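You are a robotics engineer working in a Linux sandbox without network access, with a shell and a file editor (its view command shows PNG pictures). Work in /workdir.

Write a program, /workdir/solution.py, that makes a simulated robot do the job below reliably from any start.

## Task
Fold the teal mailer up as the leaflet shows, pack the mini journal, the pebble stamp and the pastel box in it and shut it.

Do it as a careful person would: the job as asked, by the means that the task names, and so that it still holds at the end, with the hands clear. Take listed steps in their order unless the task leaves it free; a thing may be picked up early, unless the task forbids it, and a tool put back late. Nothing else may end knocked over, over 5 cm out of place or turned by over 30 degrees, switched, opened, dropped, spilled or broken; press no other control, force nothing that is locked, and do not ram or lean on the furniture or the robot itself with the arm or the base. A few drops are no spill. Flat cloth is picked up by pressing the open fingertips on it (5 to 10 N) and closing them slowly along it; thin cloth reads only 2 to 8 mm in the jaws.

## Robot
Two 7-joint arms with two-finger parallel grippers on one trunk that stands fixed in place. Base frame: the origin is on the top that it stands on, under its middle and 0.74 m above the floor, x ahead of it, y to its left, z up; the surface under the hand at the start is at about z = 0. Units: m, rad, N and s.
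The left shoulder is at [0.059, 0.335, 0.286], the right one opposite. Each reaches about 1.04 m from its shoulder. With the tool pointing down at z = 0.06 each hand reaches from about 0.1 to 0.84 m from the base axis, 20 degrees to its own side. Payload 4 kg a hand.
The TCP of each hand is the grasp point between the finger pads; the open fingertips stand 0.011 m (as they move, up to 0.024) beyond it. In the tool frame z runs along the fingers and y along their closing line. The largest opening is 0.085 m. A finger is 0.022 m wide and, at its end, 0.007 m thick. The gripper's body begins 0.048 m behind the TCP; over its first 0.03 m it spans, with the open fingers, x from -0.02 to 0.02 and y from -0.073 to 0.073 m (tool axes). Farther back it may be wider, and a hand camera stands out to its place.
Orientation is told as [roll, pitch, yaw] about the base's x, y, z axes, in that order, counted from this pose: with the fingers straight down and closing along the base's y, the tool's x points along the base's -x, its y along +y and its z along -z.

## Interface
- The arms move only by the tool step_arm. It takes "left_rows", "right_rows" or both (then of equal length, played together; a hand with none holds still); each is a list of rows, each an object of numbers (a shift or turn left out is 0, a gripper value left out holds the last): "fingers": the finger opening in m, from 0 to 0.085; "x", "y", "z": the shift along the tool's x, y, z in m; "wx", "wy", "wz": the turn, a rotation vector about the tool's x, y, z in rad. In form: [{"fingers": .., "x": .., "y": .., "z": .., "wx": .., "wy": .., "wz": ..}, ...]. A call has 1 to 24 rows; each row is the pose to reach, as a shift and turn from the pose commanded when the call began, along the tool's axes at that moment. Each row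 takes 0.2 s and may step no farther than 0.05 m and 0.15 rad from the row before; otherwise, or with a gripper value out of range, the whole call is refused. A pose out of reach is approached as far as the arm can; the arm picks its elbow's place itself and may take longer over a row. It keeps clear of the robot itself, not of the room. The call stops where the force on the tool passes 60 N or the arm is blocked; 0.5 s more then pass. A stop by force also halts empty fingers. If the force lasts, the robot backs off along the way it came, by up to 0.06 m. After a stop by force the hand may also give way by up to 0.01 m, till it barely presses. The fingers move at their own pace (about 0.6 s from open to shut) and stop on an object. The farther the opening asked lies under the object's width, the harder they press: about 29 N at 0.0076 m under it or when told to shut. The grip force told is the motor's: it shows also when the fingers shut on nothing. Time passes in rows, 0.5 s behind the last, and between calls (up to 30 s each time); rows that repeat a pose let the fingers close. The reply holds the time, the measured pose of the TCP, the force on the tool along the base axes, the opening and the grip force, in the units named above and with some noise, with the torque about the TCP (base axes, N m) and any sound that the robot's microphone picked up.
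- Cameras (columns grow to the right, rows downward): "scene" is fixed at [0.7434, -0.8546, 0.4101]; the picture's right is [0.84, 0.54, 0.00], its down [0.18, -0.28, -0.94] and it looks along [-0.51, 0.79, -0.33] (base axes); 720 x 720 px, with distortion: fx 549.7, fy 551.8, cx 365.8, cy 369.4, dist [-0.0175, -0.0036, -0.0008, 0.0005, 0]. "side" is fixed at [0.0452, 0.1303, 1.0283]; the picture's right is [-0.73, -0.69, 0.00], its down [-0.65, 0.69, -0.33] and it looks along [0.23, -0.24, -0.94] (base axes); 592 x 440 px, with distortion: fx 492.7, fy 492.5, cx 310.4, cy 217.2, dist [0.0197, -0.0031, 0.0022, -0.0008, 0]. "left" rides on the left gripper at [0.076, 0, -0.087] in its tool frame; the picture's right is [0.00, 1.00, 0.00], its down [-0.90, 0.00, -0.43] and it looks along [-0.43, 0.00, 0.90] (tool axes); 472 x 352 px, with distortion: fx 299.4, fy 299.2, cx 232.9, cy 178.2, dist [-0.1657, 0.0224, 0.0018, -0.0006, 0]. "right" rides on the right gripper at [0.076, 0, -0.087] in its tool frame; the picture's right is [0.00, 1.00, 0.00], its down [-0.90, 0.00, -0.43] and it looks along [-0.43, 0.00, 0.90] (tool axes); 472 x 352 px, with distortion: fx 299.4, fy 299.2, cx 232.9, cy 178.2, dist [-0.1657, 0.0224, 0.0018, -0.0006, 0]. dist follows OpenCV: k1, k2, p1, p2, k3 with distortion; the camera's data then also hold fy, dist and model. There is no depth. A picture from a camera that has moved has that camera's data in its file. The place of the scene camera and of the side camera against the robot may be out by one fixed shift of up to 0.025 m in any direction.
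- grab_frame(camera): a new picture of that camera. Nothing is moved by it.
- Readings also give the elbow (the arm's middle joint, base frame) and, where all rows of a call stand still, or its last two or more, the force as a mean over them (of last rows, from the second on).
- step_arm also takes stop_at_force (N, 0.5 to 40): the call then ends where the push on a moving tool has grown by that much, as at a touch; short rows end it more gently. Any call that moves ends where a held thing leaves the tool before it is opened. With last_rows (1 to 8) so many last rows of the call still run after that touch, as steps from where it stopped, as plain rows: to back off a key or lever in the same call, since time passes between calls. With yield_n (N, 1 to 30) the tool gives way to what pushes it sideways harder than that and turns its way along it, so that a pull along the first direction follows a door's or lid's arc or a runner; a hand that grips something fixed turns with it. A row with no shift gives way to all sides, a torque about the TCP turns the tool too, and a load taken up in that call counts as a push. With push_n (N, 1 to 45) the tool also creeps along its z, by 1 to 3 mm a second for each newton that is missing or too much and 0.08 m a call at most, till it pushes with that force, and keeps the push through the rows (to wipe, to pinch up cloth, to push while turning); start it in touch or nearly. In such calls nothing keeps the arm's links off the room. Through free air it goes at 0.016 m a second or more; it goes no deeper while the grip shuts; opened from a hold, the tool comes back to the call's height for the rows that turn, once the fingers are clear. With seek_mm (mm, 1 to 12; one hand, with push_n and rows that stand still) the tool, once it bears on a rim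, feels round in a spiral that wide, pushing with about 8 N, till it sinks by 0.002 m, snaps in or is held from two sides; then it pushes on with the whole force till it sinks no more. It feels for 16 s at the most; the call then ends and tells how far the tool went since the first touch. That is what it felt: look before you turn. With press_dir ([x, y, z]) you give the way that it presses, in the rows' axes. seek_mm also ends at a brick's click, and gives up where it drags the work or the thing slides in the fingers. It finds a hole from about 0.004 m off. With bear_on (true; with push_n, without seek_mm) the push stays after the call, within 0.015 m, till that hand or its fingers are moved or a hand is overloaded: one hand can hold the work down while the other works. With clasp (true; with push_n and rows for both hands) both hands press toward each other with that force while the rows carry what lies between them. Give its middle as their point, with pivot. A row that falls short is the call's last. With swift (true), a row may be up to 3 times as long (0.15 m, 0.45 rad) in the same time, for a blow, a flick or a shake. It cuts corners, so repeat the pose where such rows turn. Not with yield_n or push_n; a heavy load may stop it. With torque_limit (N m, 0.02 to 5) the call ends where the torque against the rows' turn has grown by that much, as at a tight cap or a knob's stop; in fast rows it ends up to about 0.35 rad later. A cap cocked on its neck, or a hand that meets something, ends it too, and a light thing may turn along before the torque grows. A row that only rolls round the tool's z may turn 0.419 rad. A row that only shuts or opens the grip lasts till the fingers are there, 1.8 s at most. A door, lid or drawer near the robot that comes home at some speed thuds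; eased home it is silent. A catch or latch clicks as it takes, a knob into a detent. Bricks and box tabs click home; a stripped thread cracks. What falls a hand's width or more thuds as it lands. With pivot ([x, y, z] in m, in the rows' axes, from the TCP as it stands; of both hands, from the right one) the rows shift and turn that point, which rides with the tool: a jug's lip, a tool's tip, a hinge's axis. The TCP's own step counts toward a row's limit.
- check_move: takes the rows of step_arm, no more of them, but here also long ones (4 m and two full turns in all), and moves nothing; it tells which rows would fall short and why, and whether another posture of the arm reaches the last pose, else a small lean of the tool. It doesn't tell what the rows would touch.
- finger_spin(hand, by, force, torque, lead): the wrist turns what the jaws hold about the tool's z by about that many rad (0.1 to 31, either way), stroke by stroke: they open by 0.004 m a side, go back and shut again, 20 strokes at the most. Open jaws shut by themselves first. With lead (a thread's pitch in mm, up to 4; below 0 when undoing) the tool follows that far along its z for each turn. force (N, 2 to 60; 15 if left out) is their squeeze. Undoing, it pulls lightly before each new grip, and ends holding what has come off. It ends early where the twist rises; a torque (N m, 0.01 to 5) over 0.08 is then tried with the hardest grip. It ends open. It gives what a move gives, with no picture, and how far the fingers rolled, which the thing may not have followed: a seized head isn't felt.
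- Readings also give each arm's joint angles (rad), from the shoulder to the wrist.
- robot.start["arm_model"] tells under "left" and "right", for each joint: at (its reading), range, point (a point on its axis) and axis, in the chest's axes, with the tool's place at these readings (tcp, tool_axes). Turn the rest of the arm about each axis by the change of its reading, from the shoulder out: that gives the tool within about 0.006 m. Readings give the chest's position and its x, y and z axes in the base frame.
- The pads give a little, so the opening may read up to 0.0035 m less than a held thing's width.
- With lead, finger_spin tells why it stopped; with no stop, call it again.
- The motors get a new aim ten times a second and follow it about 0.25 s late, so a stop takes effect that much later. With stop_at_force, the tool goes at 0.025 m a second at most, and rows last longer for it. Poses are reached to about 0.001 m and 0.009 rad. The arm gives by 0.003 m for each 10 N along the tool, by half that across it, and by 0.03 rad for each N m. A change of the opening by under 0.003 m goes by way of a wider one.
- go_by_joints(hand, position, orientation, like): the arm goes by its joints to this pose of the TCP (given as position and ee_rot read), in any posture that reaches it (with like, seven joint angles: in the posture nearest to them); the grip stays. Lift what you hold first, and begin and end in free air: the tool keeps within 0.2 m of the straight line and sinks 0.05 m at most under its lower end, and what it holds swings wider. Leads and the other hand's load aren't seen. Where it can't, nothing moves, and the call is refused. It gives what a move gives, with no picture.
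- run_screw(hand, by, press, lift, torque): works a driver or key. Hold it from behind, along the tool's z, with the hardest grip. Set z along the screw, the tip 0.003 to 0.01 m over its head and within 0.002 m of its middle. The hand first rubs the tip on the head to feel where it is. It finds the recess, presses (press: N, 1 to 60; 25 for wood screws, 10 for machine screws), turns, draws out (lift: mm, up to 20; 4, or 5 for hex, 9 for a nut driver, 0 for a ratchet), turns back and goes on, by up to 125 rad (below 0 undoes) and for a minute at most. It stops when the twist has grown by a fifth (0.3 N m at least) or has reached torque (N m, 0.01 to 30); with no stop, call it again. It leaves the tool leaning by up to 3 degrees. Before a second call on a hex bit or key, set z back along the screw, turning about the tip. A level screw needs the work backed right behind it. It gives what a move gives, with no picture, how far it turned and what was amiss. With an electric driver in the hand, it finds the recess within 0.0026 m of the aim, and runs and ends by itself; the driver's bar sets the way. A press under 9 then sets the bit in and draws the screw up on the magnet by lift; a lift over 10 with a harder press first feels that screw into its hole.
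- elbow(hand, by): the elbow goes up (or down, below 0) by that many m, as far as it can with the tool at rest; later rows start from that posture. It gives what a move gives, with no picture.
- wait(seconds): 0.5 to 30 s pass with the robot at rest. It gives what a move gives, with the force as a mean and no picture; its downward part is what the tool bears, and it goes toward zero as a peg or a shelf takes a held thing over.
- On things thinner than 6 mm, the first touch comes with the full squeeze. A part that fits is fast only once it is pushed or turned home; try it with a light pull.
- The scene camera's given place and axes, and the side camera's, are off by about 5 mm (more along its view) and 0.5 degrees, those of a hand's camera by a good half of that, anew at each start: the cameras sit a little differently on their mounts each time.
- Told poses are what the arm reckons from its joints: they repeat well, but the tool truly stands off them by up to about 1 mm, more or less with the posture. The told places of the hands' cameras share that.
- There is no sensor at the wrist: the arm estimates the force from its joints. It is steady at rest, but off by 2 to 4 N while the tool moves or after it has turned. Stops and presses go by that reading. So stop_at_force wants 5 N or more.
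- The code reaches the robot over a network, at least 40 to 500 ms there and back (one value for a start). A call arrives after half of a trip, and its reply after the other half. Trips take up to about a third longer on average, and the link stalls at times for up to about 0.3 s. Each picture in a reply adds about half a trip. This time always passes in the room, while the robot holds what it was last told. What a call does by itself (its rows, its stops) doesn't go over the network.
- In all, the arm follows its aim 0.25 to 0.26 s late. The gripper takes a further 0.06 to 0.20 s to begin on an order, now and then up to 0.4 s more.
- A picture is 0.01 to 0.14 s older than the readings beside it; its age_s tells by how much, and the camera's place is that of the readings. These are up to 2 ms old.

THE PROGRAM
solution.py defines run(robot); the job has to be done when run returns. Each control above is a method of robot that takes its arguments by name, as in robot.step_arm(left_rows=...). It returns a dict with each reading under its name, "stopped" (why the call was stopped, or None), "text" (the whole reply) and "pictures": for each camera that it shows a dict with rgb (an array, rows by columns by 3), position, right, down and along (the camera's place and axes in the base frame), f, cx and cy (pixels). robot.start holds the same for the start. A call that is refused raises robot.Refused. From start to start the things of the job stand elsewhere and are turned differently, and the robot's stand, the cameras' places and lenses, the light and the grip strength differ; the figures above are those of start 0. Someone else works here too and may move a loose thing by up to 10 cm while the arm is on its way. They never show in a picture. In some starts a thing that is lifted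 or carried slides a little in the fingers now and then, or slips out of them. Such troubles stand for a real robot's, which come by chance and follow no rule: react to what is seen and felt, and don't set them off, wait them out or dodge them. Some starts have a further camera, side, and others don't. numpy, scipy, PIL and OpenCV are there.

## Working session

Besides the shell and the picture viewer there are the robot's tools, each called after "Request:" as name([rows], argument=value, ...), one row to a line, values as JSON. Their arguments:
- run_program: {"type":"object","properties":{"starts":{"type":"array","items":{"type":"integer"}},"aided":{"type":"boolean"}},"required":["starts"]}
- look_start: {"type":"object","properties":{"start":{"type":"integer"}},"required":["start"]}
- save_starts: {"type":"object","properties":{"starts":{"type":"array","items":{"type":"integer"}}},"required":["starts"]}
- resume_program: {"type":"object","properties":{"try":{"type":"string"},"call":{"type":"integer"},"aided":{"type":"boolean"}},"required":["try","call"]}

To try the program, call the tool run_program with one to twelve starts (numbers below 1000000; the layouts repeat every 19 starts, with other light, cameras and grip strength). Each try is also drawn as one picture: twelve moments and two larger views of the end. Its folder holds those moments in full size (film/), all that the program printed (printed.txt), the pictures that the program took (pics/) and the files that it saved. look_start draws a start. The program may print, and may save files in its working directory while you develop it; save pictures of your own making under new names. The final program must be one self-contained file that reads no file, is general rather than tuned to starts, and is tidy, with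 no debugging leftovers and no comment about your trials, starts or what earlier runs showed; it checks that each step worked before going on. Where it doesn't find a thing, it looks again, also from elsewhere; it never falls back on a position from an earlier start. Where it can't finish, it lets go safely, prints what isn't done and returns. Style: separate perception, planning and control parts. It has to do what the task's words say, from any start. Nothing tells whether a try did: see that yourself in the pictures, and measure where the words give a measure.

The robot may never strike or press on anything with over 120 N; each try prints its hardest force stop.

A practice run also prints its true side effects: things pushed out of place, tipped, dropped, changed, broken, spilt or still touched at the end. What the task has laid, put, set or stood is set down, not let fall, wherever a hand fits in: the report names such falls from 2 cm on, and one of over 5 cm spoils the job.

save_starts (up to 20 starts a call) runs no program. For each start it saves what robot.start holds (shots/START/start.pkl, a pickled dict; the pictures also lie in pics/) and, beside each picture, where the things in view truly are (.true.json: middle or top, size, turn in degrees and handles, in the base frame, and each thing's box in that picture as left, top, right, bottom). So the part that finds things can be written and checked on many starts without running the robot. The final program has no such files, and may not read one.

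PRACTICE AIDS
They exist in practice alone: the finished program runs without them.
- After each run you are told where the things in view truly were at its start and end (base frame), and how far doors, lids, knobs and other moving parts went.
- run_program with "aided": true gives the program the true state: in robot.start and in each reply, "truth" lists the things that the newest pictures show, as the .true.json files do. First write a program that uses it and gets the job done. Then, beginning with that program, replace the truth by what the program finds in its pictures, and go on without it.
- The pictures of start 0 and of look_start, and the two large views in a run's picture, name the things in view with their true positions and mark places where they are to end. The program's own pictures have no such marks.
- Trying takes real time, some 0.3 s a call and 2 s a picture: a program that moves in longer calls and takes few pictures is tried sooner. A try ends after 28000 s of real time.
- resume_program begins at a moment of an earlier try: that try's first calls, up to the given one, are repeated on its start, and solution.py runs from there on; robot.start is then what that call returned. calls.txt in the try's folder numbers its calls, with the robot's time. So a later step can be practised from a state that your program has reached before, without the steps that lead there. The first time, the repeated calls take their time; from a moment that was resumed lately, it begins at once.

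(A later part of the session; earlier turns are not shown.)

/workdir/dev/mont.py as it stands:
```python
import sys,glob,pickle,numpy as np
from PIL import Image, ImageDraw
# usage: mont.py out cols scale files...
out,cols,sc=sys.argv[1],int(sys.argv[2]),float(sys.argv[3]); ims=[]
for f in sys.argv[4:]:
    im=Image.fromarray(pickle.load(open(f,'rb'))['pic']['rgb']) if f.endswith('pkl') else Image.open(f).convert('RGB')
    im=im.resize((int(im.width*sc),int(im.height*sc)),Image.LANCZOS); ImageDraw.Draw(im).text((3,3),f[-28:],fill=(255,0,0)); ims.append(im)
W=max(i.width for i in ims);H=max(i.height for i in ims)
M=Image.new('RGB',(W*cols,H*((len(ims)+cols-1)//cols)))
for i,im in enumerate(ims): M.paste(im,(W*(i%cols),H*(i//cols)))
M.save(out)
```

```bash
cd /workdir && cat src/i_job.py src/g_hands.py
```

```text
# ======================================================================
# Control: the job
# ======================================================================

WORKABLE = 0.008
ATTEMPTS = 5
MOVED = 0.02


class Job:
    def __init__(self, robot):
        self.rig, self.world = Rig(robot), World()
        self.planner = Planner(self.rig.arms, None)
        self.hands = Hands(self.rig, self.planner, self.world)
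        self.eyes = Eyes(self.rig, self.planner, self.hands, self.world)
        self.last_seen, self.packed, self.begun = {}, {}, None

    def persist(self, action, *arguments):
        for attempt in range(ATTEMPTS):
            try:
                return action(*arguments)
            except Setback as setback:
                print(f"Attempt {attempt + 1} failed: {setback}")
                self.hands.back_off()
        raise GiveUp("too many failed attempts")

    def rate(self, step):
        """The margin and the moves of a step where the mailer lies."""
        return self.planner.rate(step, self.world.expected, self.world.mailer.place[None], exact=True)[0]

    def placed(self, keys):
        return [k.placed(self.world.mailer.place) for k in keys]

    def moved_from(self, place):
        return norm((self.world.mailer.place - place) * [1, 1, 0.15]) > MOVED

    def check_unmoved(self, planned):
        if self.moved_from(planned):
            raise Setback("the mailer isn't where it was")

    def approach(self, *moves):
        """Bring hands to the beginnings of their moves and measure the mailer once more from there."""
        planned, goals = self.world.mailer.place, {move.hand: move.joints for move in moves}
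        self.hands.bring(goals)
        if not self.eyes.refit(self.eyes.look(), {}):
            self.eyes.track()
            self.check_unmoved(planned)
            self.hands.bring(goals)
        self.check_unmoved(planned)

    def slide_along(self, track):
        """Slide the mailer along places as far as one grip goes. Gives those that are left."""
        move, count, balls = self.planner.slide(self.world.expected, np.vstack([self.world.mailer.place, track]))
        self.hands.park(other(move.hand), balls)
        self.approach(move)
        self.rig.play(move.hand, self.placed(move.keys))
        for places in np.split(track[:count], range(6, count, 6)):
            self.rig.play(move.hand, [replace(move.keys[-1], dwell=0).placed(at) for at in places])
            self.world.mailer.place = places[-1]
            if norm(self.rig.give(move.hand)) > 0.01:
                count = len(track)
                break
        self.rig.play(move.hand, self.placed(drop_handle(move.keys)))
        self.eyes.track()
        return track[count:]

    def slide_for(self, steps):
        """Slide the mailer to where the coming steps can be made."""
        folds, place = self.world.expected, self.world.mailer.place
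        things = [at for thing, at in self.last_seen.items() if thing not in self.packed]
        if self.world.room.board is not None and len(self.packed) < len(CONTENTS):
            things += list(to_world(self.world.room.board, np.outer([-0.1, 0, 0.1], Y)))
        goals = self.planner.good_places(steps, folds, place, np.reshape(things, (-1, 3)))
        track = self.planner.track_to(folds, place, goals)
        while len(track):
            track = self.slide_along(track)

    def stroke(self, steps):
        """Make the stroke of the first of the steps."""
        step = steps[0]
        margin, holder, worker = self.rate(step)
        for wanted in (WORKABLE, WORKABLE / 2, 0):
            if margin < wanted and handles(self.world.expected):
                self.slide_for(steps)
                margin, holder, worker = self.rate(step)
        if margin < -0.004:
            raise Setback(f"no room to {step.name}")
        if holder:
            self.approach(holder, worker)
            held_at = self.world.mailer.place
            self.hands.hold(holder)
            self.eyes.refit(self.eyes.look(), {})
            self.check_unmoved(held_at)
        else:
            self.hands.park(other(worker.hand), self.planner.rehearse(replace(worker, keys=self.placed(worker.keys)))[1])
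            self.approach(worker)
        self.begun = step
        self.hands.work(worker.hand, self.placed(worker.keys))
        self.hands.let_go()
        self.begun = None

    def fold(self, steps):
        """Make the first of the steps and check it. A stroke that broke off may have done its work."""
        step = steps[0]
        if not (self.begun is step and self.eyes.shows_fold(step)):
            self.stroke(steps)
            if not self.eyes.shows_fold(step):
                raise Setback(f"couldn't {step.name}")
        self.world.expected |= step.leaves

    def fold_up(self):
        steps = folding_steps()
        if self.rate(steps[0])[0] < min(WORKABLE, self.rate(steps[1])[0]):
            steps[:2] = steps[1::-1]
        for number, step in enumerate(steps):
            self.rig.heard = ""
            for _ in range(3):
                self.persist(self.fold, steps[number:])
                if step.sound in self.rig.heard:
                    break

    def plan_packing(self, thing, y, grips):
        """The first of the grips from which the thing can be carried into the mailer, with the keys for that."""
        mailer = self.world.mailer
        goal = np.append(to_world(mailer.place, np.array([[ENTRY_X, y, 0]]) * MM)[0, :2], mailer.place[2])
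        for hand, tilt, place, joints in grips:
            elbow_room = norm((mailer.points() - place)[:, :2]).min()
            if elbow_room > 0.75 * HAND_ROOM and self.rate(packing_step(thing, y, hand, tilt))[0] > 0:
                carry = self.planner.carry(hand, thing, tilt, place, goal, mailer.points())
                keys = (carry or []) + self.placed(put_in(thing, tilt, (PACKING_X, y)))
                margin, balls = self.planner.rehearse(Move(hand, keys, joints))
                if carry and margin > 0:
                    return (hand, tilt, place, joints), carry, balls
        return None

    def take(self, thing, place, y):
        """Grip a thing. Gives the hand's tilt and the keys that carry the thing over the mailer."""
        grips = self.planner.grips(thing, place)
        plan = self.plan_packing(thing, y, grips)
        if grips and not plan:
            self.slide_for([packing_step(thing, y, *grips[0][:2]), shutting_step()])
            plan = self.plan_packing(thing, y, grips)
        if not plan:
            raise Setback(f"no way to bring the {thing.name} into the mailer")
        (hand, tilt, planned, joints), _, balls = plan
        self.hands.park(other(hand), balls)
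        self.hands.bring({hand: joints})
        self.rig.open(hand, WIDE_OPEN * MM)

        self.eyes.refit(self.eyes.look(), {})
        place = find_thing(thing, self.eyes.look(hand), planned, 0.03, self.eyes.level_at)
        if place is None:
            raise Setback(f"the {thing.name} isn't where it was")
        place[2] = planned[2] + wrap(2 * (place[2] - planned[2]) + np.pi) / 2
        plan = self.plan_packing(thing, y, [(hand, tilt, place, joints)])
        if not plan:
            raise Setback(f"no way to bring the {thing.name} into the mailer")
        self.hands.work(hand, [k.placed(place) for k in pick_up(thing, tilt, self.eyes.level_at(place) / MM)])
        self.rig.loaded = hand
        return tilt, plan[1]

    def lower(self, thing, tilt, y):
        """Lower a thing that is held over the mailer. Tells whether it got down inside."""
        hand, planned = self.rig.loaded, self.world.mailer.place
        for _ in range(2):
            self.eyes.refit(self.eyes.look(), {})
            if self.moved_from(planned):
                break
            keys = self.placed(put_in(thing, tilt, (PACKING_X - self.eyes.slip_in_hand(thing, tilt), y)))
            self.rig.play(hand, keys)
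            if self.rig.pose(hand)[0][2] < gripping(thing, tilt, WALL / 2).tcp[2]:
                return True
            self.rig.play(hand, keys[1::-1])
        return False

    def fetch(self, thing, place, y):
        """Bring a thing into the mailer, minding that it stays in the hand; if it doesn't go in, take it back."""
        tilt, carry = self.take(thing, place, y)
        hand = self.rig.loaded
        try:
            for part in (carry[:1], carry[1:], []):
                if abs(self.rig.opening(hand) / MM - thing.width) > 6:
                    raise Setback(f"the {thing.name} isn't in the hand")
                self.rig.play(hand, part)
            if not self.lower(thing, tilt, y):
                self.rig.play(hand, carry[::-1])
                raise Setback(f"the {thing.name} doesn't go into the mailer")
        finally:
            self.last_seen[thing] = self.rig.pose(hand)[0]
        self.hands.release()

    def check_inside(self, thing):
        self.eyes.track()
        place = self.world.mailer.relative(self.eyes.find(thing, [self.world.mailer.place] * 2, 0.12))
        if not lies_inside(place):
            raise Setback(f"the {thing.name} isn't in the mailer")
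        self.packed[thing] = place

    def pack(self, thing, side):
        """Put a thing into the mailer, push it to its side if it has one, and check both."""
        room, middle = self.world.room, self.world.mailer.middle()
        centres = [at for at in (self.last_seen.get(thing), room.board) if at is not None]
        centres += [middle + 0.3 * room.axes @ heading(bearing) for bearing in (90, 180, 270)]
        if thing not in self.packed:
            place = self.last_seen[thing] = self.eyes.find(thing, centres, 0.27)
            if not lies_inside(self.world.mailer.relative(place)):
                self.fetch(thing, place, set_down_y(self.packed, side))
        self.check_inside(thing)
        for held in (False, True, True):
            if side and not lies_aside(thing, self.packed[thing], side):
                try:
                    self.stroke([pushing_step(thing, self.packed[thing], side, held)])
                except Setback as setback:
                    print(f"The push failed: {setback}")
                    self.hands.back_off()
                self.check_inside(thing)

    def pack_all(self):
        for thing, side in zip(CONTENTS, (1, -1, 0)):
            self.persist(self.pack, thing, side)

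    def shut(self):
        self.persist(self.fold, [shutting_step()])


def run(robot):
    job = Job(robot)
    parts = [("find the mailer", job.eyes.survey), ("fold it up", job.fold_up), ("pack it", job.pack_all),
             ("shut it", job.shut)]
    try:
        while parts:
            parts[0][1]()
            del parts[0]
        print("The mailer is folded, packed and shut.")
    except (GiveUp, Setback, robot.Refused) as trouble:
        print(f"Stopped ({trouble}). Not done: {', '.join(name for name, _ in parts)}.")
    if job.world.room:
        job.hands.withdraw()
# ======================================================================
# Control: moving the two hands past each other
# ======================================================================

class Hands:
    """Brings the hands to the beginnings of their strokes without touching anything."""

    def __init__(self, rig, planner, world):
        self.rig, self.planner, self.world = rig, planner, world
        self.holding = None

    def hold(self, move):
        self.holding = replace(move, keys=[k.placed(self.world.mailer.place) for k in move.keys])
        self.rig.play(move.hand, self.holding.keys)

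    def work(self, hand, keys):
        """Make a stroke. If it breaks off, the hand leaves along it, so as not to catch on the card."""
        try:
            if self.rig.play(hand, keys):
                raise Setback(f"the {hand} hand met something on its way")
        except Setback:
            with contextlib.suppress(Setback):
                if self.holding:
                    self.rig.play(self.holding.hand, self.holding.keys[-1:])
                self.rig.play(hand, way_out(keys, self.rig.aim[hand]))
            raise

    def release(self):
        """Open round a thing that has been set down, and draw the fingers off it."""
        hand, self.rig.loaded = self.rig.loaded, None
        tcp, tool = self.rig.pose(hand)
        opening = min(self.rig.opening(hand) + 0.007, WIDE_OPEN * MM)
        self.rig.play(hand, [Key(tcp, tool, opening, dwell=0.8), Key(tcp + 0.025 * Z, tool, opening, SLOW * MM),
                             Key(tcp + 0.12 * Z, tool, opening)])

    def let_go(self):
        if self.holding:
            move, self.holding = self.holding, None
            self.rig.play(move.hand, [replace(move.keys[1], pace=SLOW * MM, dwell=0.4), move.keys[0]])

    def back_off(self):
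        """Let go of whatever the hands touch and lift them clear, the holding hand last."""
        if self.rig.loaded and self.rig.opening(self.rig.loaded) > self.rig.aim[self.rig.loaded].opening + 0.005:
            with contextlib.suppress(Setback):
                self.rig.shift(self.rig.loaded, (0.02 - self.rig.pose(self.rig.loaded)[0][2]) * Z, pace=0.004, feel=True)
                self.release()
        self.rig.loaded = None
        for hand in sorted(HANDS, key=lambda hand: bool(self.holding and self.holding.hand == hand)):
            with contextlib.suppress(Setback):
                if self.holding and self.holding.hand == hand:
                    self.let_go()
                tcp, tool = self.rig.pose(hand)
                if norm(self.world.mailer.points() - tcp).min() < 0.06 or tcp[2] < 0.1:
                    if self.rig.opening(hand) > self.rig.aim[hand].opening + 0.002:
                        self.rig.open(hand, min(self.rig.opening(hand) + 0.012, WIDE_OPEN * MM))
                    self.rig.shift(hand, 0.05 * (Z - tool[:, 2]))

    def parking_postures(self, hand):
        """Postures in which an arm is drawn in and high above the table."""
        arm = self.rig.arms[hand]
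        outward = np.sign(arm.shoulder[1])
        ways = np.array([heading(outward * angle) for angle in (0, 35, 70, -30, 105, -60)])
        joints, balls, room = arm.postures(arm.shoulder * [1, 1, 0] + 0.35 * ways + 0.36 * Z,
                                           np.array([upright(way) for way in ways]), np.zeros(1))
        return joints[np.minimum(room + 0.02, self.planner.clearance(hand, balls)) > AMPLE]

    def park(self, hand, away_from, wanted=0.06):
        """Take an arm out of the way of the other one, whose coming postures are given as balls."""
        def gaps(postures):
            return np.minimum(gap_between_arms(self.rig.arms[hand].balls(postures), away_from).min(1), wanted)

        now, postures = self.rig.joints(hand), self.parking_postures(hand)
        if gaps(now[None])[0] < wanted:
            for joints in postures[np.argsort(0.002 * norm(postures - now) - gaps(postures))][:3]:
                with contextlib.suppress(Setback):
                    return self.bring({hand: joints})
            raise Setback(f"no way to park the {hand} hand")

    def withdraw(self):
        """Take both hands clear of the work."""
        self.back_off()
        for hand in HANDS:
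            with contextlib.suppress(Setback):
                for joints in self.parking_postures(hand)[:1]:
                    self.bring({hand: joints})

    def bring(self, goals):
        """Move hands to postures, one after the other, parking one where it is in the way."""
        legs = list(goals.items())
        orders = [legs, legs[::-1]][:len(legs)]
        for postures in itertools.zip_longest(*(self.parking_postures(other(hand)) for hand in goals)):
            for hand, joints in zip(goals, postures):
                if joints is not None:
                    orders.append([(other(hand), joints)] + sorted(legs, key=lambda leg: leg[0] != hand))
        card, now = self.world.mailer.points(), {hand: self.rig.joints(hand) for hand in HANDS}
        tight = min(ENOUGH, self.planner.gap(goals)) if len(goals) == 2 else ENOUGH
        for least_gap, order in itertools.product((AMPLE, tight), orders):
            at, moves = dict(now), []
            for hand, goal in order:
                if self.planner.gap(at | {hand: goal}) < least_gap:
                    break
                route = self.planner.route(hand, at[hand], goal, at[other(hand)], card)
                if route is None:
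                    break
                at[hand] = goal
                moves += [(hand, joints) for joints in route]
            else:
                for hand, joints in moves:
                    if self.holding and self.holding.hand == hand:
                        self.let_go()
                        return self.bring(goals)
                    self.rig.open(hand, 0.0)
                    self.rig.swing(hand, joints)
                return
        raise Setback("no free way for the hands")
```

```bash
cd /workdir && ls runs/034_start899 runs/034_start899/film; ls runs/034_start899/pics | tail -8; tail -35 runs/034_start899/calls.txt | cut -c1-200
```

```text
runs/034_start899:
calls.txt
film
film.png
log.txt
pics
printed.txt
rec00.pkl
rec01.pkl
rec02.pkl
rec03.pkl
rec04.pkl
rec05.pkl
rec06.pkl
rec07.pkl
rec08.pkl
rec09.pkl
rec10.pkl
rec11.pkl
rec12.pkl
rec13.pkl
rec14.pkl
rec15.pkl
rec16.pkl
rec17.pkl
rec18.pkl
rec19.pkl
rec20.pkl
rec21.pkl
rec22.pkl
rec23.pkl
rec24.pkl
rec25.pkl
rec26.pkl
rec27.pkl
solution.py

runs/034_start899/film:
00_0s.png
01_442s.png
02_866s.png
03_1026s.png
04_1179s.png
05_1294s.png
06_1387s.png
07_1493s.png
08_1523s.png
09_1574s.png
10_1621s.png
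11_1658s.png
940_side.json
940_side.png
941_left.json
941_left.png
942_right.json
942_right.png
947_scene.json
947_scene.png
882 1593.2 s go_by_joints
883 1596.1 s go_by_joints
884 1598.6 s step_arm
885 1598.8 s grab_frame
886 1599.0 s grab_frame
887 1599.3 s grab_frame
888 1603.2 s go_by_joints
889 1605.6 s step_arm
890 1606.8 s go_by_joints
891 1615.2 s go_by_joints
892 1615.3 s grab_frame
893 1615.6 s grab_frame
894 1615.8 s grab_frame
895 1616.0 s grab_frame
896 1618.9 s step_arm
897 1619.9 s step_arm
898 1620.8 s step_arm
899 1621.0 s grab_frame
900 1621.2 s grab_frame
901 1621.5 s grab_frame
902 1621.7 s grab_frame
903 1628.0 s step_arm
904 1630.4 s step_arm
905 1639.1 s wait
906 1640.5 s step_arm
907 1643.2 s step_arm
908 1643.3 s grab_frame
909 1643.6 s grab_frame
910 1643.9 s grab_frame
911 1644.2 s grab_frame
912 1646.8 s step_arm
913 1651.0 s go_by_joints
914 1655.3 s go_by_joints
915 1658.1 s go_by_joints
916 1658.3 s grab_frame
```

```bash
cd /workdir && ls runs/034_start899/pics | tail -22; tail -12 runs/034_start899/log.txt | cut -c1-900; cat dev/rec.py; cat dev/mkres.py; cat tmp/x.py; cd runs/034_start899/pics; python3 /workdir/dev/mont.py /workdir/tmp/a.png 2 1 $(ls *.png | tail -5 | head -4)
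```

```text
925_left.json
925_left.png
926_right.json
926_right.png
930_scene.json
930_scene.png
931_side.json
931_side.png
932_left.json
932_left.png
933_right.json
933_right.png
939_scene.json
939_scene.png
940_side.json
940_side.png
941_left.json
941_left.png
942_right.json
942_right.png
947_scene.json
947_scene.png
   find pebble stamp ['left', 'scene', 'side'] 0.82 [-1.6 -0.5  0.5]
     min -7 57 z3 yaw8 tilt0; pas -7 -65 z3 yaw-8 tilt0; peb -3 -9 z3 yaw-0 tilt0
## shut the lid  call 887 t1599 real 3665
   margin 23 left
   fit 0.02 [-1.7 -0.6  0.3] d0.6 | 
   H36/12
   fit 0.02 [-1.7 -1.1  0.3] d0.6 lbe:78/90 | 
   fit 0.02 [ 0.2 -1.2  0. ] d0.6 | tuck=100 lid=78 back=91 BOX 364 -287 -15.3
   VERDICT True 78 true 77.8
The mailer is folded, packed and shut.
## end  call 915 t1658 real 3803
 min -7 56 z3 yaw7 tilt0; pas -7 -65 z3 yaw-8 tilt0; peb -2 -10 z3 yaw0 tilt0

# ---- dev only: record, compare with the truth
class Rec:
    f = None; k = 0; tag = 'survey'; batch = 0
    @classmethod
    def new(c, tag):
        if c.f: c.f.close()
        c.tag = tag; c.f = open('rec%02d.pkl' % c.k, 'wb'); c.k += 1
def perr(a, b): d = a - b; return np.r_[(frame_of(b)[1].T @ (d * [1, 1, 0]))[:2] * 1000, np.degrees(wrap(d[2]))].round(1)
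class Rig(Rig):
    def __init__(s, robot):
        super().__init__(Counter(robot)); s.T = Truth(s); s.aided = bool(robot.start.get('truth')); Rec.new('survey'); pickle.dump({k: s.robot.start[k] for k in ('arm_model', 'chest position')}, Rec.f)
    said = ''
    def note(s, reply):
        for l in reply['text'].split('\n'):
            if 'heard' in l: print('   ', l[:60])
            else: s.said += l + '\n'
        return super().note(reply)
    def picture(s, camera):
        r = s.robot.grab_frame(camera=camera); s.T.take(r); p = r['pictures'][camera]; w = s.job.world
        pickle.dump(dict(tag=Rec.tag, batch=Rec.batch, call=s.robot.n, camera=camera, pic={k: v for k, v in p.items() if k != 'rgb'}, jpg=cv2.imencode('.jpg', np.ascontiguousarray(p['rgb']), [cv2.IMWRITE_JPEG_QUALITY, 88, cv2.IMWRITE_JPEG_SAMPLING_FACTOR, cv2.IMWRITE_JPEG_SAMPLING_FACTOR_444])[1],
            q={h: s.joints(h) for h in HANDS}, w={h: s.opening(h) for h in HANDS}, place=s.T.place, folds=dict(s.T.folds), fresh=set(s.T.fresh), loaded=s.loaded, expected=dict(w.expected), belief=w.mailer and (w.mailer.place, w.mailer.folds), mount=s.job.eyes.mounts[camera].copy(), things={k: v for k, v in s.T.things.items() if not k.startswith('teal')}), Rec.f); Rec.f.flush()
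        return p
    def play(s, hand, keys):
        part = []; out = False
        for i, k in enumerate(keys):
            part.append(replace(k, mark=None))
            if k.mark in MARKS or k.push or i == len(keys) - 1:
                s.said = ''
                try: out = super().play(hand, part)
                finally:
                    ex = extra(s.said.replace('time:', '\ntime:')); part = []; s.said = ''
                    if k.mark in MARKS or ex or k.push or k.feel:
                        R = frame_of(s.job.world.mailer.place)[1] if s.job.world.mailer else np.eye(3); g = (R.T @ s.give(hand) * 1000).round().astype(int)
                        if k.push: print('   %s%.0f/%d' % ('P' if k.dwell else 'H', norm(s.force(hand)), g[2]), *(['-%.0f' % (norm(k.tcp - s.aim[hand].tcp) * 1000)] if k.dwell else []), *ex)
                        else: print('   .%s' % (k.mark or ''), 'give', g, 'w%.0f' % (s.opening(hand) * 1000), *(['z%.0f' % (s.pose(hand)[0][2] * 1000)] if k.feel else []), *ex)
                if out: break
        return out
MARKS = ('in', 'lift', 'shut')
class Hands(Hands):
    def release(s):
        if s.rig.aided: JOB.eyes.look(s.rig.loaded); print('    ', JOB.items())
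        super().release()
class Eyes(Eyes):
    def look(s, *c): Rec.batch += 1; s.rig.T.fresh = set() if not c else s.rig.T.fresh; return super().look(*c)
    def look_at(s, *a): v = super().look_at(*a); Rec.tag != 'survey' and print('   L' if v else '   NOVIEW'); return v
    def compare(s, tag):
        T = s.rig.T; m = s.world.mailer
        if not s.rig.aided:
            moved = norm((m.place - T.oldp) * [1, 1, .1]) > .005; T.oldp = m.place if moved else T.oldp
            return print('  ', tag, 'd%.1f' % (m.doubt * 1000), '|', 'BOX %.0f %.0f %.1f' % (*m.place[:2] * 1000, np.degrees(m.place[2])) if moved else '')
        print('  ', tag, perr(m.place, T.place), 'd%.1f' % (m.doubt * 1000), *['%s:%.0f/%.0f' % (short(k), m.folds[k], v) for k, v in T.folds.items() if k in T.fresh and abs(m.folds.get(k, 0) - v) > 10], '|', T.news())
    def refit(s, views, folds, changed=()):
        ok = super().refit(views, folds, changed); c = s.world.mailer.coverage(views); s.compare('fit%s %.2f' % ('' if ok else ' BAD', c[1] / (c[0] + 1e-9))); return ok
    def calibrate(s, views):
        ok = super().calibrate(views); print('calibrate', ok, len(views), s.rig.aided and perr(s.world.mailer.place, s.rig.T.place), {k[:2]: (v * 1000).round(1) for k, v in s.mounts.items()}); return ok
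    def shows_fold(s, step):
        ok = super().shows_fold(step); c, a = next(iter(step.leaves.items())); T = s.rig.T
        print('   VERDICT', ok, '%.0f' % s.world.mailer.folds[c], 'true', T.folds.get(c))
        if c in T.fresh and ok != (T.folds.get(c, 0) >= a - step.shortfall): print('   MISMATCH')
        return ok
_find_thing = find_thing
def find_thing(thing, views, *a):
    p = _find_thing(thing, views, *a); x = JOB.rig.T.things.get(thing.name if thing is not BOARD else 'narrow walnut board'); e = p
    if x and p is not None: e = perr(p, np.array([*x['centre'][:2], np.radians(x['yaw'])])); e[2] = (e[2] + 90) % 180 - 90
    print('   find', thing.name, [v.camera for v in views], '%.2f' % find_thing.score, e); return p
class Job(Job):
    def __init__(s, robot):
        global JOB
        JOB = s; robot = Counter(robot); robot.start['pictures'] = robot.start['pictures'] if 'scene' in robot.start['pictures'] else {'scene': 0}; super().__init__(robot); s.rig.job = s
    def head(s, tag): Rec.new(tag); print('## %s  call %d t%.0f real %.0f' % (tag, s.rig.robot.n, s.rig.reading['time'], time.time() - T0))
    def items(s):
        T = s.rig.T; out = []
        for t in CONTENTS:
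            x = T.things.get(t.name)
            if x: e = perr(np.array([*x['centre'][:2], np.radians(x['yaw'])]), T.place); out.append('%s %.0f %.0f z%.0f yaw%.0f tilt%s' % (t.name[:3], e[0], e[1], x['foot_top_z'][0] * 1000, e[2] % 180 - 90, x.get('tilt')))
        return '; '.join(out)
    def fold(s, steps):
        s.head(steps[0].name); super().fold(steps)
    def rate(s, step):
        m = super().rate(step); print('   margin %.0f' % (m[0] * 1000), m[2] and m[2].hand)
        if step.in_line and m[1]: print('   lever%.0f' % (abs(m[1].keys[-1].tcp[1] - m[2].keys[0].tcp[1]) * 1000))
        return m
    def slide_for(s, steps):
        p = s.world.mailer.place; print('   SLIDE from', p); super().slide_for(steps); print('   SLID to', s.world.mailer.place, 't%.0f' % s.rig.reading['time'])
    def pack(s, thing, side):
        s.head('pack ' + thing.name)
        try: super().pack(thing, side)
        finally: print('    ', s.items())
_run = run
def run(robot):
    try: _run(robot); JOB.head('end'); JOB.eyes.look('scene'); JOB.rig.aided and print(JOB.rig.T.news(), JOB.items())
    except Exception: print(traceback.format_exc()[-900:])
"""build a solution.py that resumes a recorded run: python3 dev/mkres.py 022_start121 CALL NSTEPS [extra.py ...]"""
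import sys,base64,zlib,os
exec(open('/workdir/dev/rp.py').read())
name,call,nsteps=sys.argv[1],int(sys.argv[2]),int(sys.argv[3]); R=Run(name)
heads=[re.match(r'## (.*?)\s+call (\d+)',l).groups() for l in open(R.d+'/log.txt') if l.startswith('##')]
k=[int(c) for _,c in heads].index(call)+1
cache='/workdir/tmp/room_%s.pkl'%name
if os.path.exists(cache): room=pickle.load(open(cache,'rb'))
else:
    S=[r for b in R.batches(0) for r in b]; first=R.batches(1)[0]; mounts={r['camera']:r['mount'] for r in S+first}
    views=[R.view(r,mounts[r['camera']]) for r in S]; m=Mailer(*first[0]['belief'],0.0005)
    fixed=[v for v in views if v.camera not in HANDS]; nf=len({v.camera for v in fixed}); around=[v for v in views if v.camera in HANDS][-4:]
    rm=Room(views,m,find_board(around[:2]+fixed[-nf:],m.middle(),0.65)); room=dict(rm.__dict__); del room['distances']; room['mounts']=mounts; pickle.dump(room,open(cache,'wb'))
r=next(b for j in range(k,len(R.files)) for b in R.batches(j))[0]
def plain(x): return {k:plain(v) for k,v in x.items()} if isinstance(x,dict) else np.asarray(x).tolist() if x is not None else None
done=[]
for h,_ in heads[:k-1]:
    if h not in done and h!=heads[k-1][0]: done.append(h)
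state=dict(room=plain(room),place=plain(r['belief'][0]),folds=plain(r['belief'][1]),expected=plain(r['expected']),done=done,nsteps=nsteps,start=records(R.files[0])[0])
blob=base64.b64encode(zlib.compress(pickle.dumps(state))).decode()
src=''.join(open(f).read() for f in sorted(glob.glob('/workdir/src/[a-z]_*.py'))+['/workdir/dev/dbg.py','/workdir/dev/rec.py'])
src+='\nimport base64,zlib\nSTATE=pickle.loads(zlib.decompress(base64.b64decode(%r)))\n'%blob+open('/workdir/dev/res.py').read()+''.join(open(f).read() for f in sys.argv[4:])
open('/workdir/solution.py','w').write(src); compile(src,'s','exec'); print('resume at',heads[k-1],'done',len(done))
def go_on(job):
    step=[s for s in folding_steps() if s.name=='crease the back wall'][0]; rig=job.rig; T=rig.T
    m,holder,worker=job.rate(step); job.approach(holder,worker); job.hands.hold(holder); job.eyes.refit(job.eyes.look(),{})
    n=[k is worker.keys for k in step.strokes].index(True); along,sway=list(itertools.product((45,-45),(0,-15,15)))[n]; print(along,sway,worker.hand)
    e=Edge(-X,HALF_DEPTH,along,sway,1)
    def run(name,pts):
        print(name); done=[]
        try:
            for p in pts:
                rig.play(worker.hand,job.placed([e.at(*p)])); done.append(p); T.look(('scene',),'%s%d_%d'%(name,*p[:2])); status(rig,T,worker.hand,'%d,%d'%p[:2]); print('      hold',norm(rig.force(holder.hand)).round())
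                if norm(rig.force(worker.hand))>20: break
        except Setback as s: print(s)
        rig.play(worker.hand,job.placed([e.at(*p) for p in done[::-1]])); T.look(('scene',),name); status(rig,T,worker.hand,'out')
    K=job.placed([e.at(190, 110), e.at(185, 14), e.at(110, 14, 10), e.at(45, 28, 20), e.at(23, 45, 20)])
    try: rig.play(worker.hand,K)
    except Setback as s: print(s)
    T.look(('scene','side'),'jam'); status(rig,T,worker.hand,'old'); rig.play(worker.hand,K[1::-1]); job.hands.let_go(); job.eyes.track({}, ['back wall'])
    job.fold([step])
```

View /workdir/tmp/a.png

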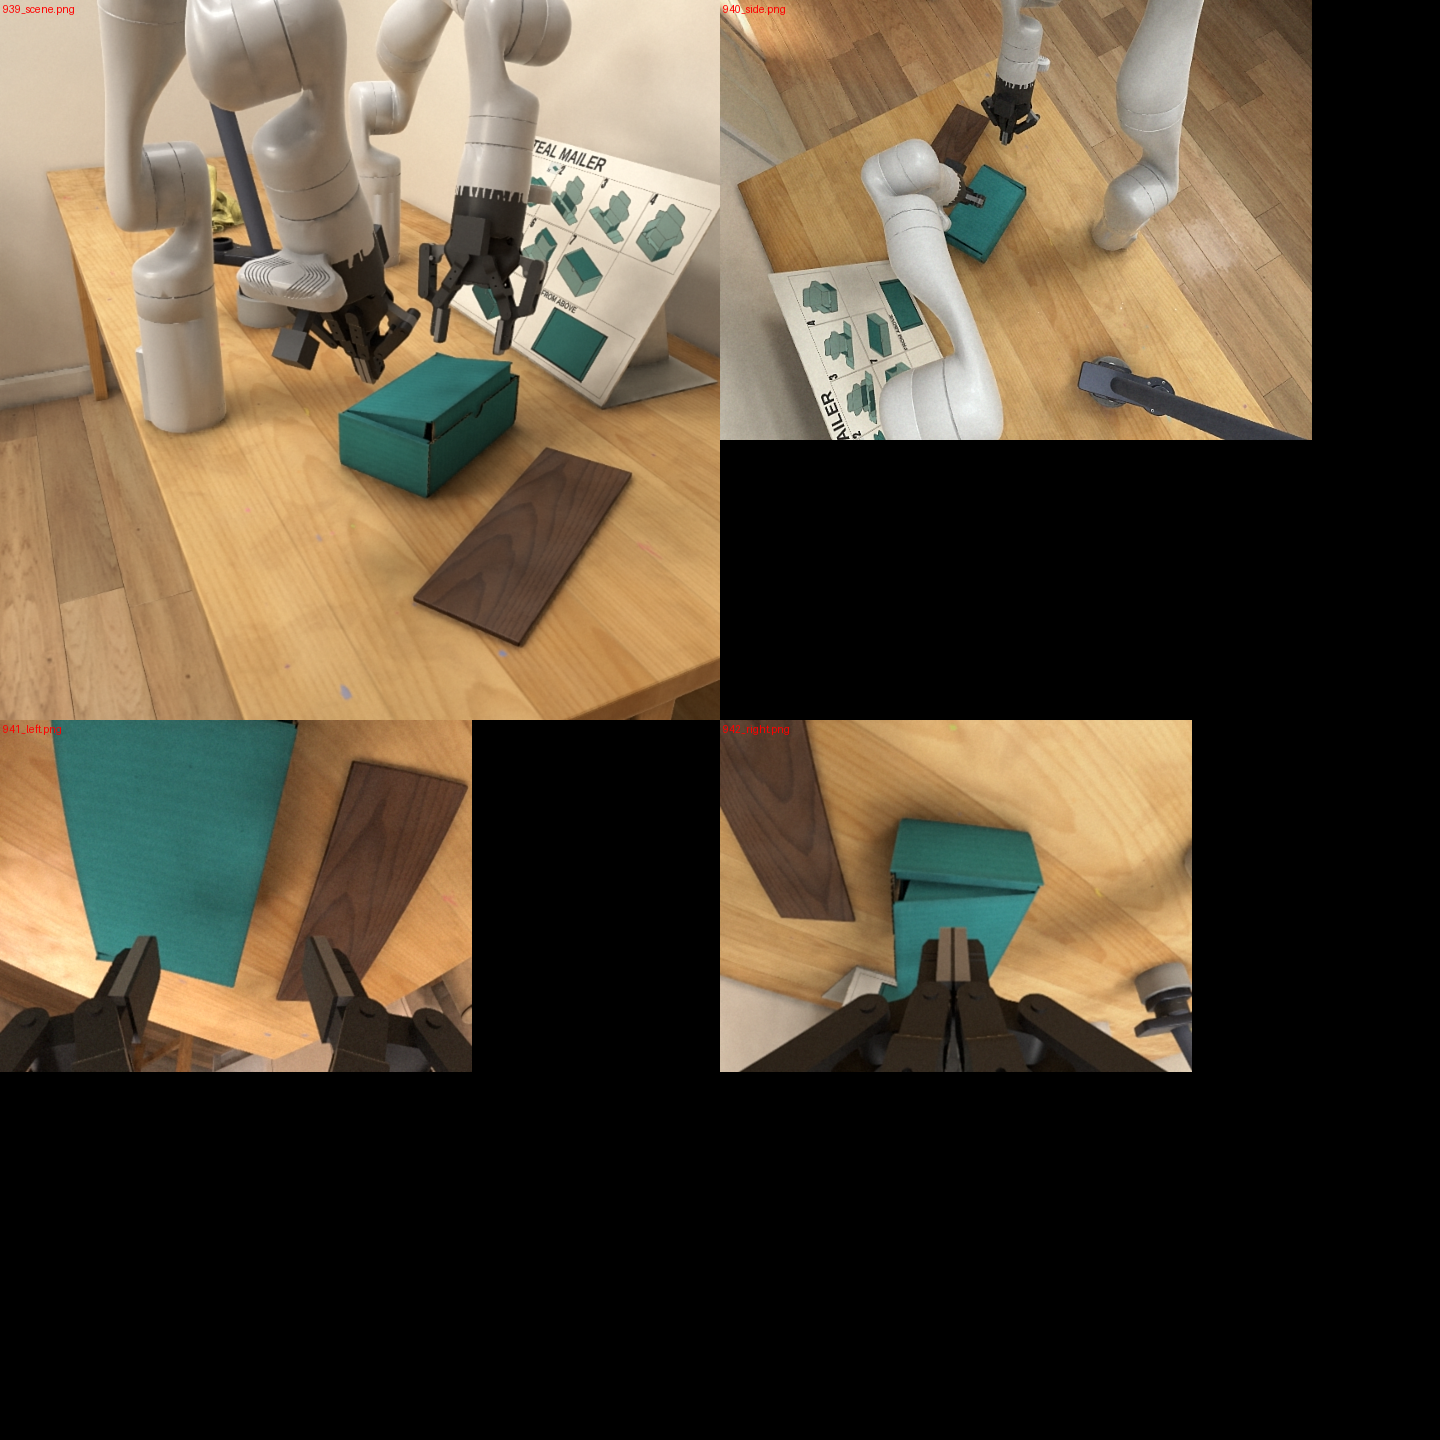

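```bash
cd /workdir && sed -n 1,135p src/b_models.py; for n in 782 805 826 871 912 936 958 980; do python3 dev/lg2.py runs/034_start$n | sed 's/<[^>]*>//g; s/f:[a-z]* [0-9.]* \[[^]]*\]//g' | grep -E "==|#pack|#shut|#end" | cut -c1-330; done
```

```text
# ======================================================================
# Models of the mailer and of the robot
# ======================================================================

CARD = 3.0
HALF_DEPTH = 56.5
WALL = 63.0
EAR_CREASE = 95.0
SIDE_CREASE = 98.2
WALL_TOP = 6.9
INNER_WALL = 60.4
LID = 110.0
WING_CREASE = 87.2
TUCK = 56.0
SIDES = {1: "right", -1: "left"}


@dataclass
class Panel:
    """A piece of the flat blank; its crease runs through `crease`, across `outward`."""
    parent: str
    crease: np.ndarray
    outward: np.ndarray
    outline: list


def blank_panels():
    def rectangle(x0, x1, y0, y1):
        return [(x0, y0), (x1, y0), (x1, y1), (x0, y1)]

    rim = HALF_DEPTH + WALL
    fold = rim + LID
    top = SIDE_CREASE + WALL
    inner = top + WALL_TOP
    ear = [(4, 0), (4, 49), (8, 53), (46.2, 53), (60.5, 27.5), (62, 0)]
    wing = [(2, 0), (7, 15), (15, 27), (25, 36), (50, 53), (83, 53), (102, 0)]
    tuck = [(0, 81), (34, 81), (45, 78), (53, 70), (TUCK, 59)]
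    tuck += [(u, -v) for u, v in reversed(tuck)]
    panels = {
        "floor": Panel(None, None, None, rectangle(-HALF_DEPTH, HALF_DEPTH, -SIDE_CREASE, SIDE_CREASE)),
        "front wall": Panel("floor", X * HALF_DEPTH, X, rectangle(HALF_DEPTH, rim, -EAR_CREASE, EAR_CREASE)),
        "back wall": Panel("floor", -X * HALF_DEPTH, -X, rectangle(-HALF_DEPTH, -rim, -EAR_CREASE, EAR_CREASE)),
        "lid": Panel("back wall", -X * rim, -X, rectangle(-rim, -fold, -WING_CREASE, WING_CREASE)),
        "tuck flap": Panel("lid", -X * fold, -X, [(-fold - u, v) for u, v in tuck]),
    }
    for s, side in SIDES.items():
        for e, end in ((1, "front"), (-1, "back")):
            outline = [(e * (HALF_DEPTH + u), s * (EAR_CREASE + v)) for u, v in ear]
            panels[f"{side} {end} ear"] = Panel(f"{end} wall", s * Y * EAR_CREASE, s * Y, outline)
        edge = s * (inner + INNER_WALL)
        panels[f"{side} outer wall"] = Panel(
            "floor", s * Y * SIDE_CREASE, s * Y, rectangle(-57.7, 57.7, s * SIDE_CREASE, s * top))
        panels[f"{side} wall top"] = Panel(
            f"{side} outer wall", s * Y * top, s * Y, rectangle(-53.5, 53.5, s * top, s * inner))
        panels[f"{side} inner wall"] = Panel(
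            f"{side} wall top", s * Y * inner, s * Y,
            [(-53.5, s * inner), (53.5, s * inner), (50.5, edge), (-50.5, edge)])
        panels[f"{side} lid wing"] = Panel(
            "lid", s * Y * WING_CREASE, s * Y, [(-rim - u, s * (WING_CREASE + v)) for u, v in wing])
    return panels


PANELS = blank_panels()
CREASES = [name for name in PANELS if name != "floor"]


def panel_frames(folds):
    """For each panel, the rotation and shift (m) from the flat blank to the folded mailer."""
    frames = {"floor": (np.eye(3), np.zeros(3))}
    for name in CREASES:
        panel = PANELS[name]
        axes, shift = frames[panel.parent]
        pivot = (panel.crease + Z * CARD / 2) * MM
        bend = cv2.Rodrigues(np.cross(panel.outward, Z) * np.radians(folds.get(name, 0.0)))[0]
        frames[name] = (axes @ bend, shift + axes @ (pivot - bend @ pivot))
    return frames


def panel_corners(name):
    """Corners (m) of a panel's middle layer in the flat blank, anticlockwise from above."""
    corners = np.array([(x, y, CARD / 2) for x, y in PANELS[name].outline]) * MM
    return corners if np.cross(corners[1] - corners[0], corners[2] - corners[1])[2] > 0 else corners[::-1]


def card_points(folds):
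    """Points (m, mailer frame) spread over all panels."""
    cloud = []
    for name, (axes, shift) in panel_frames(folds).items():
        rim, _ = along_outline(panel_corners(name), 0.02)
        cloud.append(np.vstack([rim, (rim[::2] + rim.mean(0)) / 2]) @ axes.T + shift)
    return np.vstack(cloud)


FINGER_HALF_WIDTH = 11.0
FINGER_THICKNESS = 7.0
WIDE_OPEN = 85.0
TOOL_AT_REST = np.diag([-1.0, 1.0, -1.0])
HAND_BALLS = np.array([
    (0, 0, 0.008, 0.016), (0, 0, -0.02, 0.024), (0, 0.043, -0.058, 0.024), (0, -0.043, -0.058, 0.024),
    (0.078, 0, -0.1, 0.026), (0.055, 0.025, -0.16, 0.025), (0.055, -0.025, -0.16, 0.025),
    (-0.005, 0, -0.105, 0.047), (0, 0, -0.17, 0.044), (0, 0, -0.24, 0.048)])
FINGER_BALLS = [(0.003, 0.012, 0.019), (0.008, -0.01, 0.021), (0.015, -0.035, 0.025)]
ARM_RADII = np.r_[HAND_BALLS[:, 3], [0.055, 0.048, 0.048, 0.065], [0.055] * 3]
STAND = [((0, 0, 0), (0, 0, 0.05), 0.048), ((-0.07, 0, 0.085), (0.04, 0, 0.085), 0.04),
         ((0, 0, 0.08), (-0.2, 0, 0.9), 0.03)]
BASE_RADIUS = 0.05


def fingertip_lead(opening):
    """How far (mm) the fingertips stand beyond the TCP at an opening (mm)."""
    return np.sqrt(57.5 ** 2 - (opening / 2 - 5.7) ** 2) - 33.0


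class Arm:
    """Kinematics of one arm."""

    def __init__(self, model, chest):
        self.reference = np.array(model["at"])
        self.low, self.high = np.array(model["range"]).T
        self.points = np.array(model["point"]) + chest
        self.axes = unit(np.array(model["axis"]))
        self.tcp = np.array(model["tcp"]) + chest
        self.tool = Rotation.from_matrix(np.array(model["tool_axes"]).T).as_matrix()
        tcp, _, points, axes = self.forward(np.zeros(7))
        self.signs = np.sign(axes[:, 1] + axes[:, 2])
        self.shoulder = np.append(points[0, :2], points[1, 2])
        self.upper, self.fore, self.hand = np.diff(np.append(points[[1, 3, 5], 2], tcp[2]))

    def forward(self, joints):
        """TCP, tool axes, and a point on and the direction of each joint's axis, for arrays of postures."""
        shift = np.zeros(joints.shape[:-1] + (3,))
        axes, points, directions = rotation(shift), [], []
        for point, axis, angle in zip(self.points, self.axes, (joints - self.reference).T):
            turn = rotation(np.multiply.outer(angle, axis))
            points.append(axes @ point + shift)
== runs/034_start782
#pack mini journal c665 L  m18l   m17l . w40 stopped in row 10 (left hand): the held thing left the tool  Attempt 1 failed: stopped in row 10 (left hand): the held thing left the tool 
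#pack mini journal c690 L  m17l   m17l . w57 z27 TOUCH min -7 19 z3 tilt7 L  m30r L  min -7 46 z3 
#pack pastel box c753 L  m24l   m24l . w40 z32 TOUCH min -7 46 z3; pas -2 -22 z3 L  m30r L  min -7 46 z3; pas -3 -58 z3 
#pack pebble stamp c819 L  m22l   m22l . w36 z38 TOUCH min -7 46 z3; pas -3 -58 z3; peb -7 -9 z5 tilt1 L  min -7 52 z3; pas -3 -62 z3; peb -7 -8 z3 
#shut lid c862 m29r  H38/15  front=85 back=91 lid=91 tuck=88 BOX 348 283 8.4 VT87 The mailer is folded, packed and shut. 
#end c889 min -8 52 z3 yaw1; pas -2 -62 z3 yaw1; peb -8 -9 z3 yaw-0
== runs/034_start805
#pack mini journal c708 L  m29r  m29r .[-1 -1 3] w55 z28 min -2 20 z3 yaw1 L  m30l lwt=92 L  min -3 52 z3 yaw1 
#pack pastel box c774 L  m31r  m31r . w40 z35 TOUCH min -3 52 z3 yaw1; pas -5 -21 z3 yaw1 L  m30r L  min -3 52 z3; pas -4 -57 z3 yaw-2 
#pack pebble stamp c841 L  m29r  m29r . w36 z39 TOUCH min -3 52 z3 yaw1; pas -4 -57 z3 yaw-1; peb -9 -7 z3 yaw-0 tilt2 L  min -3 52 z3; pas -4 -57 z3 yaw-2; peb -9 -7 z3 yaw-0 
#shut lid c884 m24l H35/14 tuck=88 lid=91 back=91 front=86 VT85 The mailer is folded, packed and shut. 
#end c912 min -2 52 z3; pas -4 -57 z3 yaw-2; peb -8 -8 z3 yaw-1
== runs/034_start826
#pack mini journal c668 L  m27l  m28l .[0 1 2] w55 z27 min -6 20 z3 yaw-1 L  m31r L  min -5 48 z3 yaw-1 
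#pack pastel box c733 L  m25l   m26l . w40 z37 TOUCH min -5 48 z3 yaw-1; pas -9 -21 z3  L  m31r L  min -5 48 z3 yaw-1; pas -10 -55 z3 yaw-1 
#pack pebble stamp c799 L  m25l  m26l . w36 z38 TOUCH min -5 48 z3 yaw-1; pas -10 -55 z3 yaw-1; peb -8 -8 z6  L  min -5 48 z3 yaw-1; pas -10 -59 z3 yaw-1; peb -8 -9 z3 yaw-1 
#shut lid c846 m29r H34/12 back=91 lid=91 tuck=88 VT89 The mailer is folded, packed and shut. 
#end c873 min -5 48 z3 yaw-0; pas -10 -59 z3 yaw-0; peb -9 -9 z3 yaw-0
== runs/034_start871
#pack mini journal c691 L  m19r rwt=94  m20r .[0 0 2] w55 z27 min -9 20 z3 yaw-1  L  m31l   L  min -9 47 z3 yaw-1 
#pack pastel box c758 L  m22r   m21r . w40 z31 TOUCH min -9 47 z3 yaw-1; pas -4 -22 z3 L  m31l   L  min -9 47 z3 yaw-1; pas -5 -58 z3 yaw-2 
#pack pebble stamp c825 L  m22r   m21r . w36 z38 TOUCH min -9 47 z3 yaw-1; pas -5 -58 z3 yaw-2; peb -5 -9 z7 L  min -9 50 z3 yaw-1; pas -4 -60 z3 yaw-1; peb -5 -8 z3 yaw-1 
#shut lid c873 m30l H35/12 tuck=88 lid=91 back=91 liw=88 VT86 The mailer is folded, packed and shut. 
#end c901 min -9 50 z3; pas -5 -60 z3 yaw-1; peb -4 -9 z3 yaw-1
== runs/034_start912
#pack mini journal c651 L  m29r  m29r . w55 z27 TOUCH min -6 23 z3 yaw-0 L  m31l L  min -7 51 z3 yaw1 
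#pack pastel box c723 L  m30l  m30l .[-1 -1 4] w40 z32 min -7 51 z3 yaw1; pas -4 -21 z3 yaw-0 L  m31l L  min -7 50 z3 yaw1; pas -4 -55 z3 yaw-0 
#pack pebble stamp c785 L  m30l  m30l . w36 z38 TOUCH min -7 51 z3 yaw1; pas -3 -55 z3 yaw-0; peb -14 -6 z6 yaw-0  L  min -6 53 z3 yaw-0; pas -4 -58 z3 yaw1; peb -14 -6 z3 yaw1 
#shut lid c828 m29l H37/13 front=87 back=91 lid=91 tuck=88 BOX 374 -243 -8.4 VT85 The mailer is folded, packed and shut. 
#end c856 min -6 54 z3; pas -4 -59 z3; peb -15 -6 z3
== runs/034_start936
#pack mini journal c726 L  m29r m-7r m29r   m29r . w55 z28 TOUCH min -3 21 z3 yaw1; pas -235 -68 z6 yaw67 L  m31l L  min -4 46 z3; pas -234 -69 z6 yaw67 
#pack pastel box c802 L  m31l   m31l min -4 46 z3 yaw-0; pas -235 -68 z6 yaw67 Attempt 1 failed: no way to bring the pastel box into the mailer 
#pack pastel box c817 L  m31l   m31l . w40 z37 TOUCH min -4 46 z3 yaw-0; pas -9 -23 z3 yaw-0  L  m31l   L  min -4 47 z3; pas -8 -58 z3 yaw-1 
#pack pebble stamp c880 L  m29r  m29r . w36 z38 TOUCH min -4 46 z3 yaw-0; pas -9 -58 z3 yaw-1; peb -6 -8 z8 yaw-0 L  min -4 50 z3 yaw-0; pas -9 -58 z3 yaw-1; peb -6 -8 z3 yaw1 
#shut lid c922 m29l H35/13 back=91 lid=91 tuck=88 VT85 The mailer is folded, packed and shut. 
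#end c952 min -3 50 z3 yaw-0; pas -9 -58 z3 yaw-1; peb -5 -8 z3 yaw1
== runs/034_start958
#pack mini journal c640 L  m31l   m31l .[0 0 4] w55 z29 min -7 22 z3 yaw-0  L  m31l   L  min -7 50 z3 yaw-0 
#pack pastel box c705 L  m30l  m30l . w40 z32 TOUCH min -7 49 z3 yaw-0; pas -5 -21 z3 yaw-0 L  m31l   L  min -7 49 z3 yaw-0; pas -5 -55 z3 yaw-0 
#pack pebble stamp c764 L  m31l  m31l . w36 z38 TOUCH min -8 50 z3 yaw-0; pas -5 -55 z3 yaw-0; peb -11 -8 z6 yaw-0 tilt1  BOX 396 -217 -6.8 L  min -8 53 z3 yaw-0; pas -5 -58 z3 yaw1; peb -11 -7 z3 yaw-0 
#shut lid c805 m29l H35/14 front=85 liw=87 back=91 lid=91 tuck=88 BOX 399 -216 -7.7 VT86 The mailer is folded, packed and shut. 
#end c834 min -8 53 z3 yaw-0; pas -5 -58 z3 yaw1; peb -11 -6 z3 yaw-0
== runs/034_start980
#pack mini journal c661 L  m23l  m23l .[0 -1 2] w55 z27 min -7 19 z3 yaw-0 L  m30r   L  min -7 47 z3 yaw-0 
#pack pastel box c727 L  m29l  m29l . w40 z32 TOUCH min -7 47 z3 yaw-0; pas -2 -21 z3 yaw-0 L  m30r  L  min -7 47 z3 yaw-0; pas -2 -58 z3 yaw-0 
#pack pebble stamp c793 L  m29l  m28l . w36 z38 TOUCH min -7 47 z3 yaw-0; pas -2 -58 z3 yaw-0; peb -12 -9 z7 yaw-0 L  min -7 51 z3 yaw-0; pas -1 -62 z3 yaw-0; peb -12 -9 z3 yaw-0 
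#shut lid c837 m30r H36/14 tuck=88 back=91 lid=91 VT86 The mailer is folded, packed and shut. 
#end c864 min -7 51 z3; pas -2 -62 z3; peb -12 -9 z3
```

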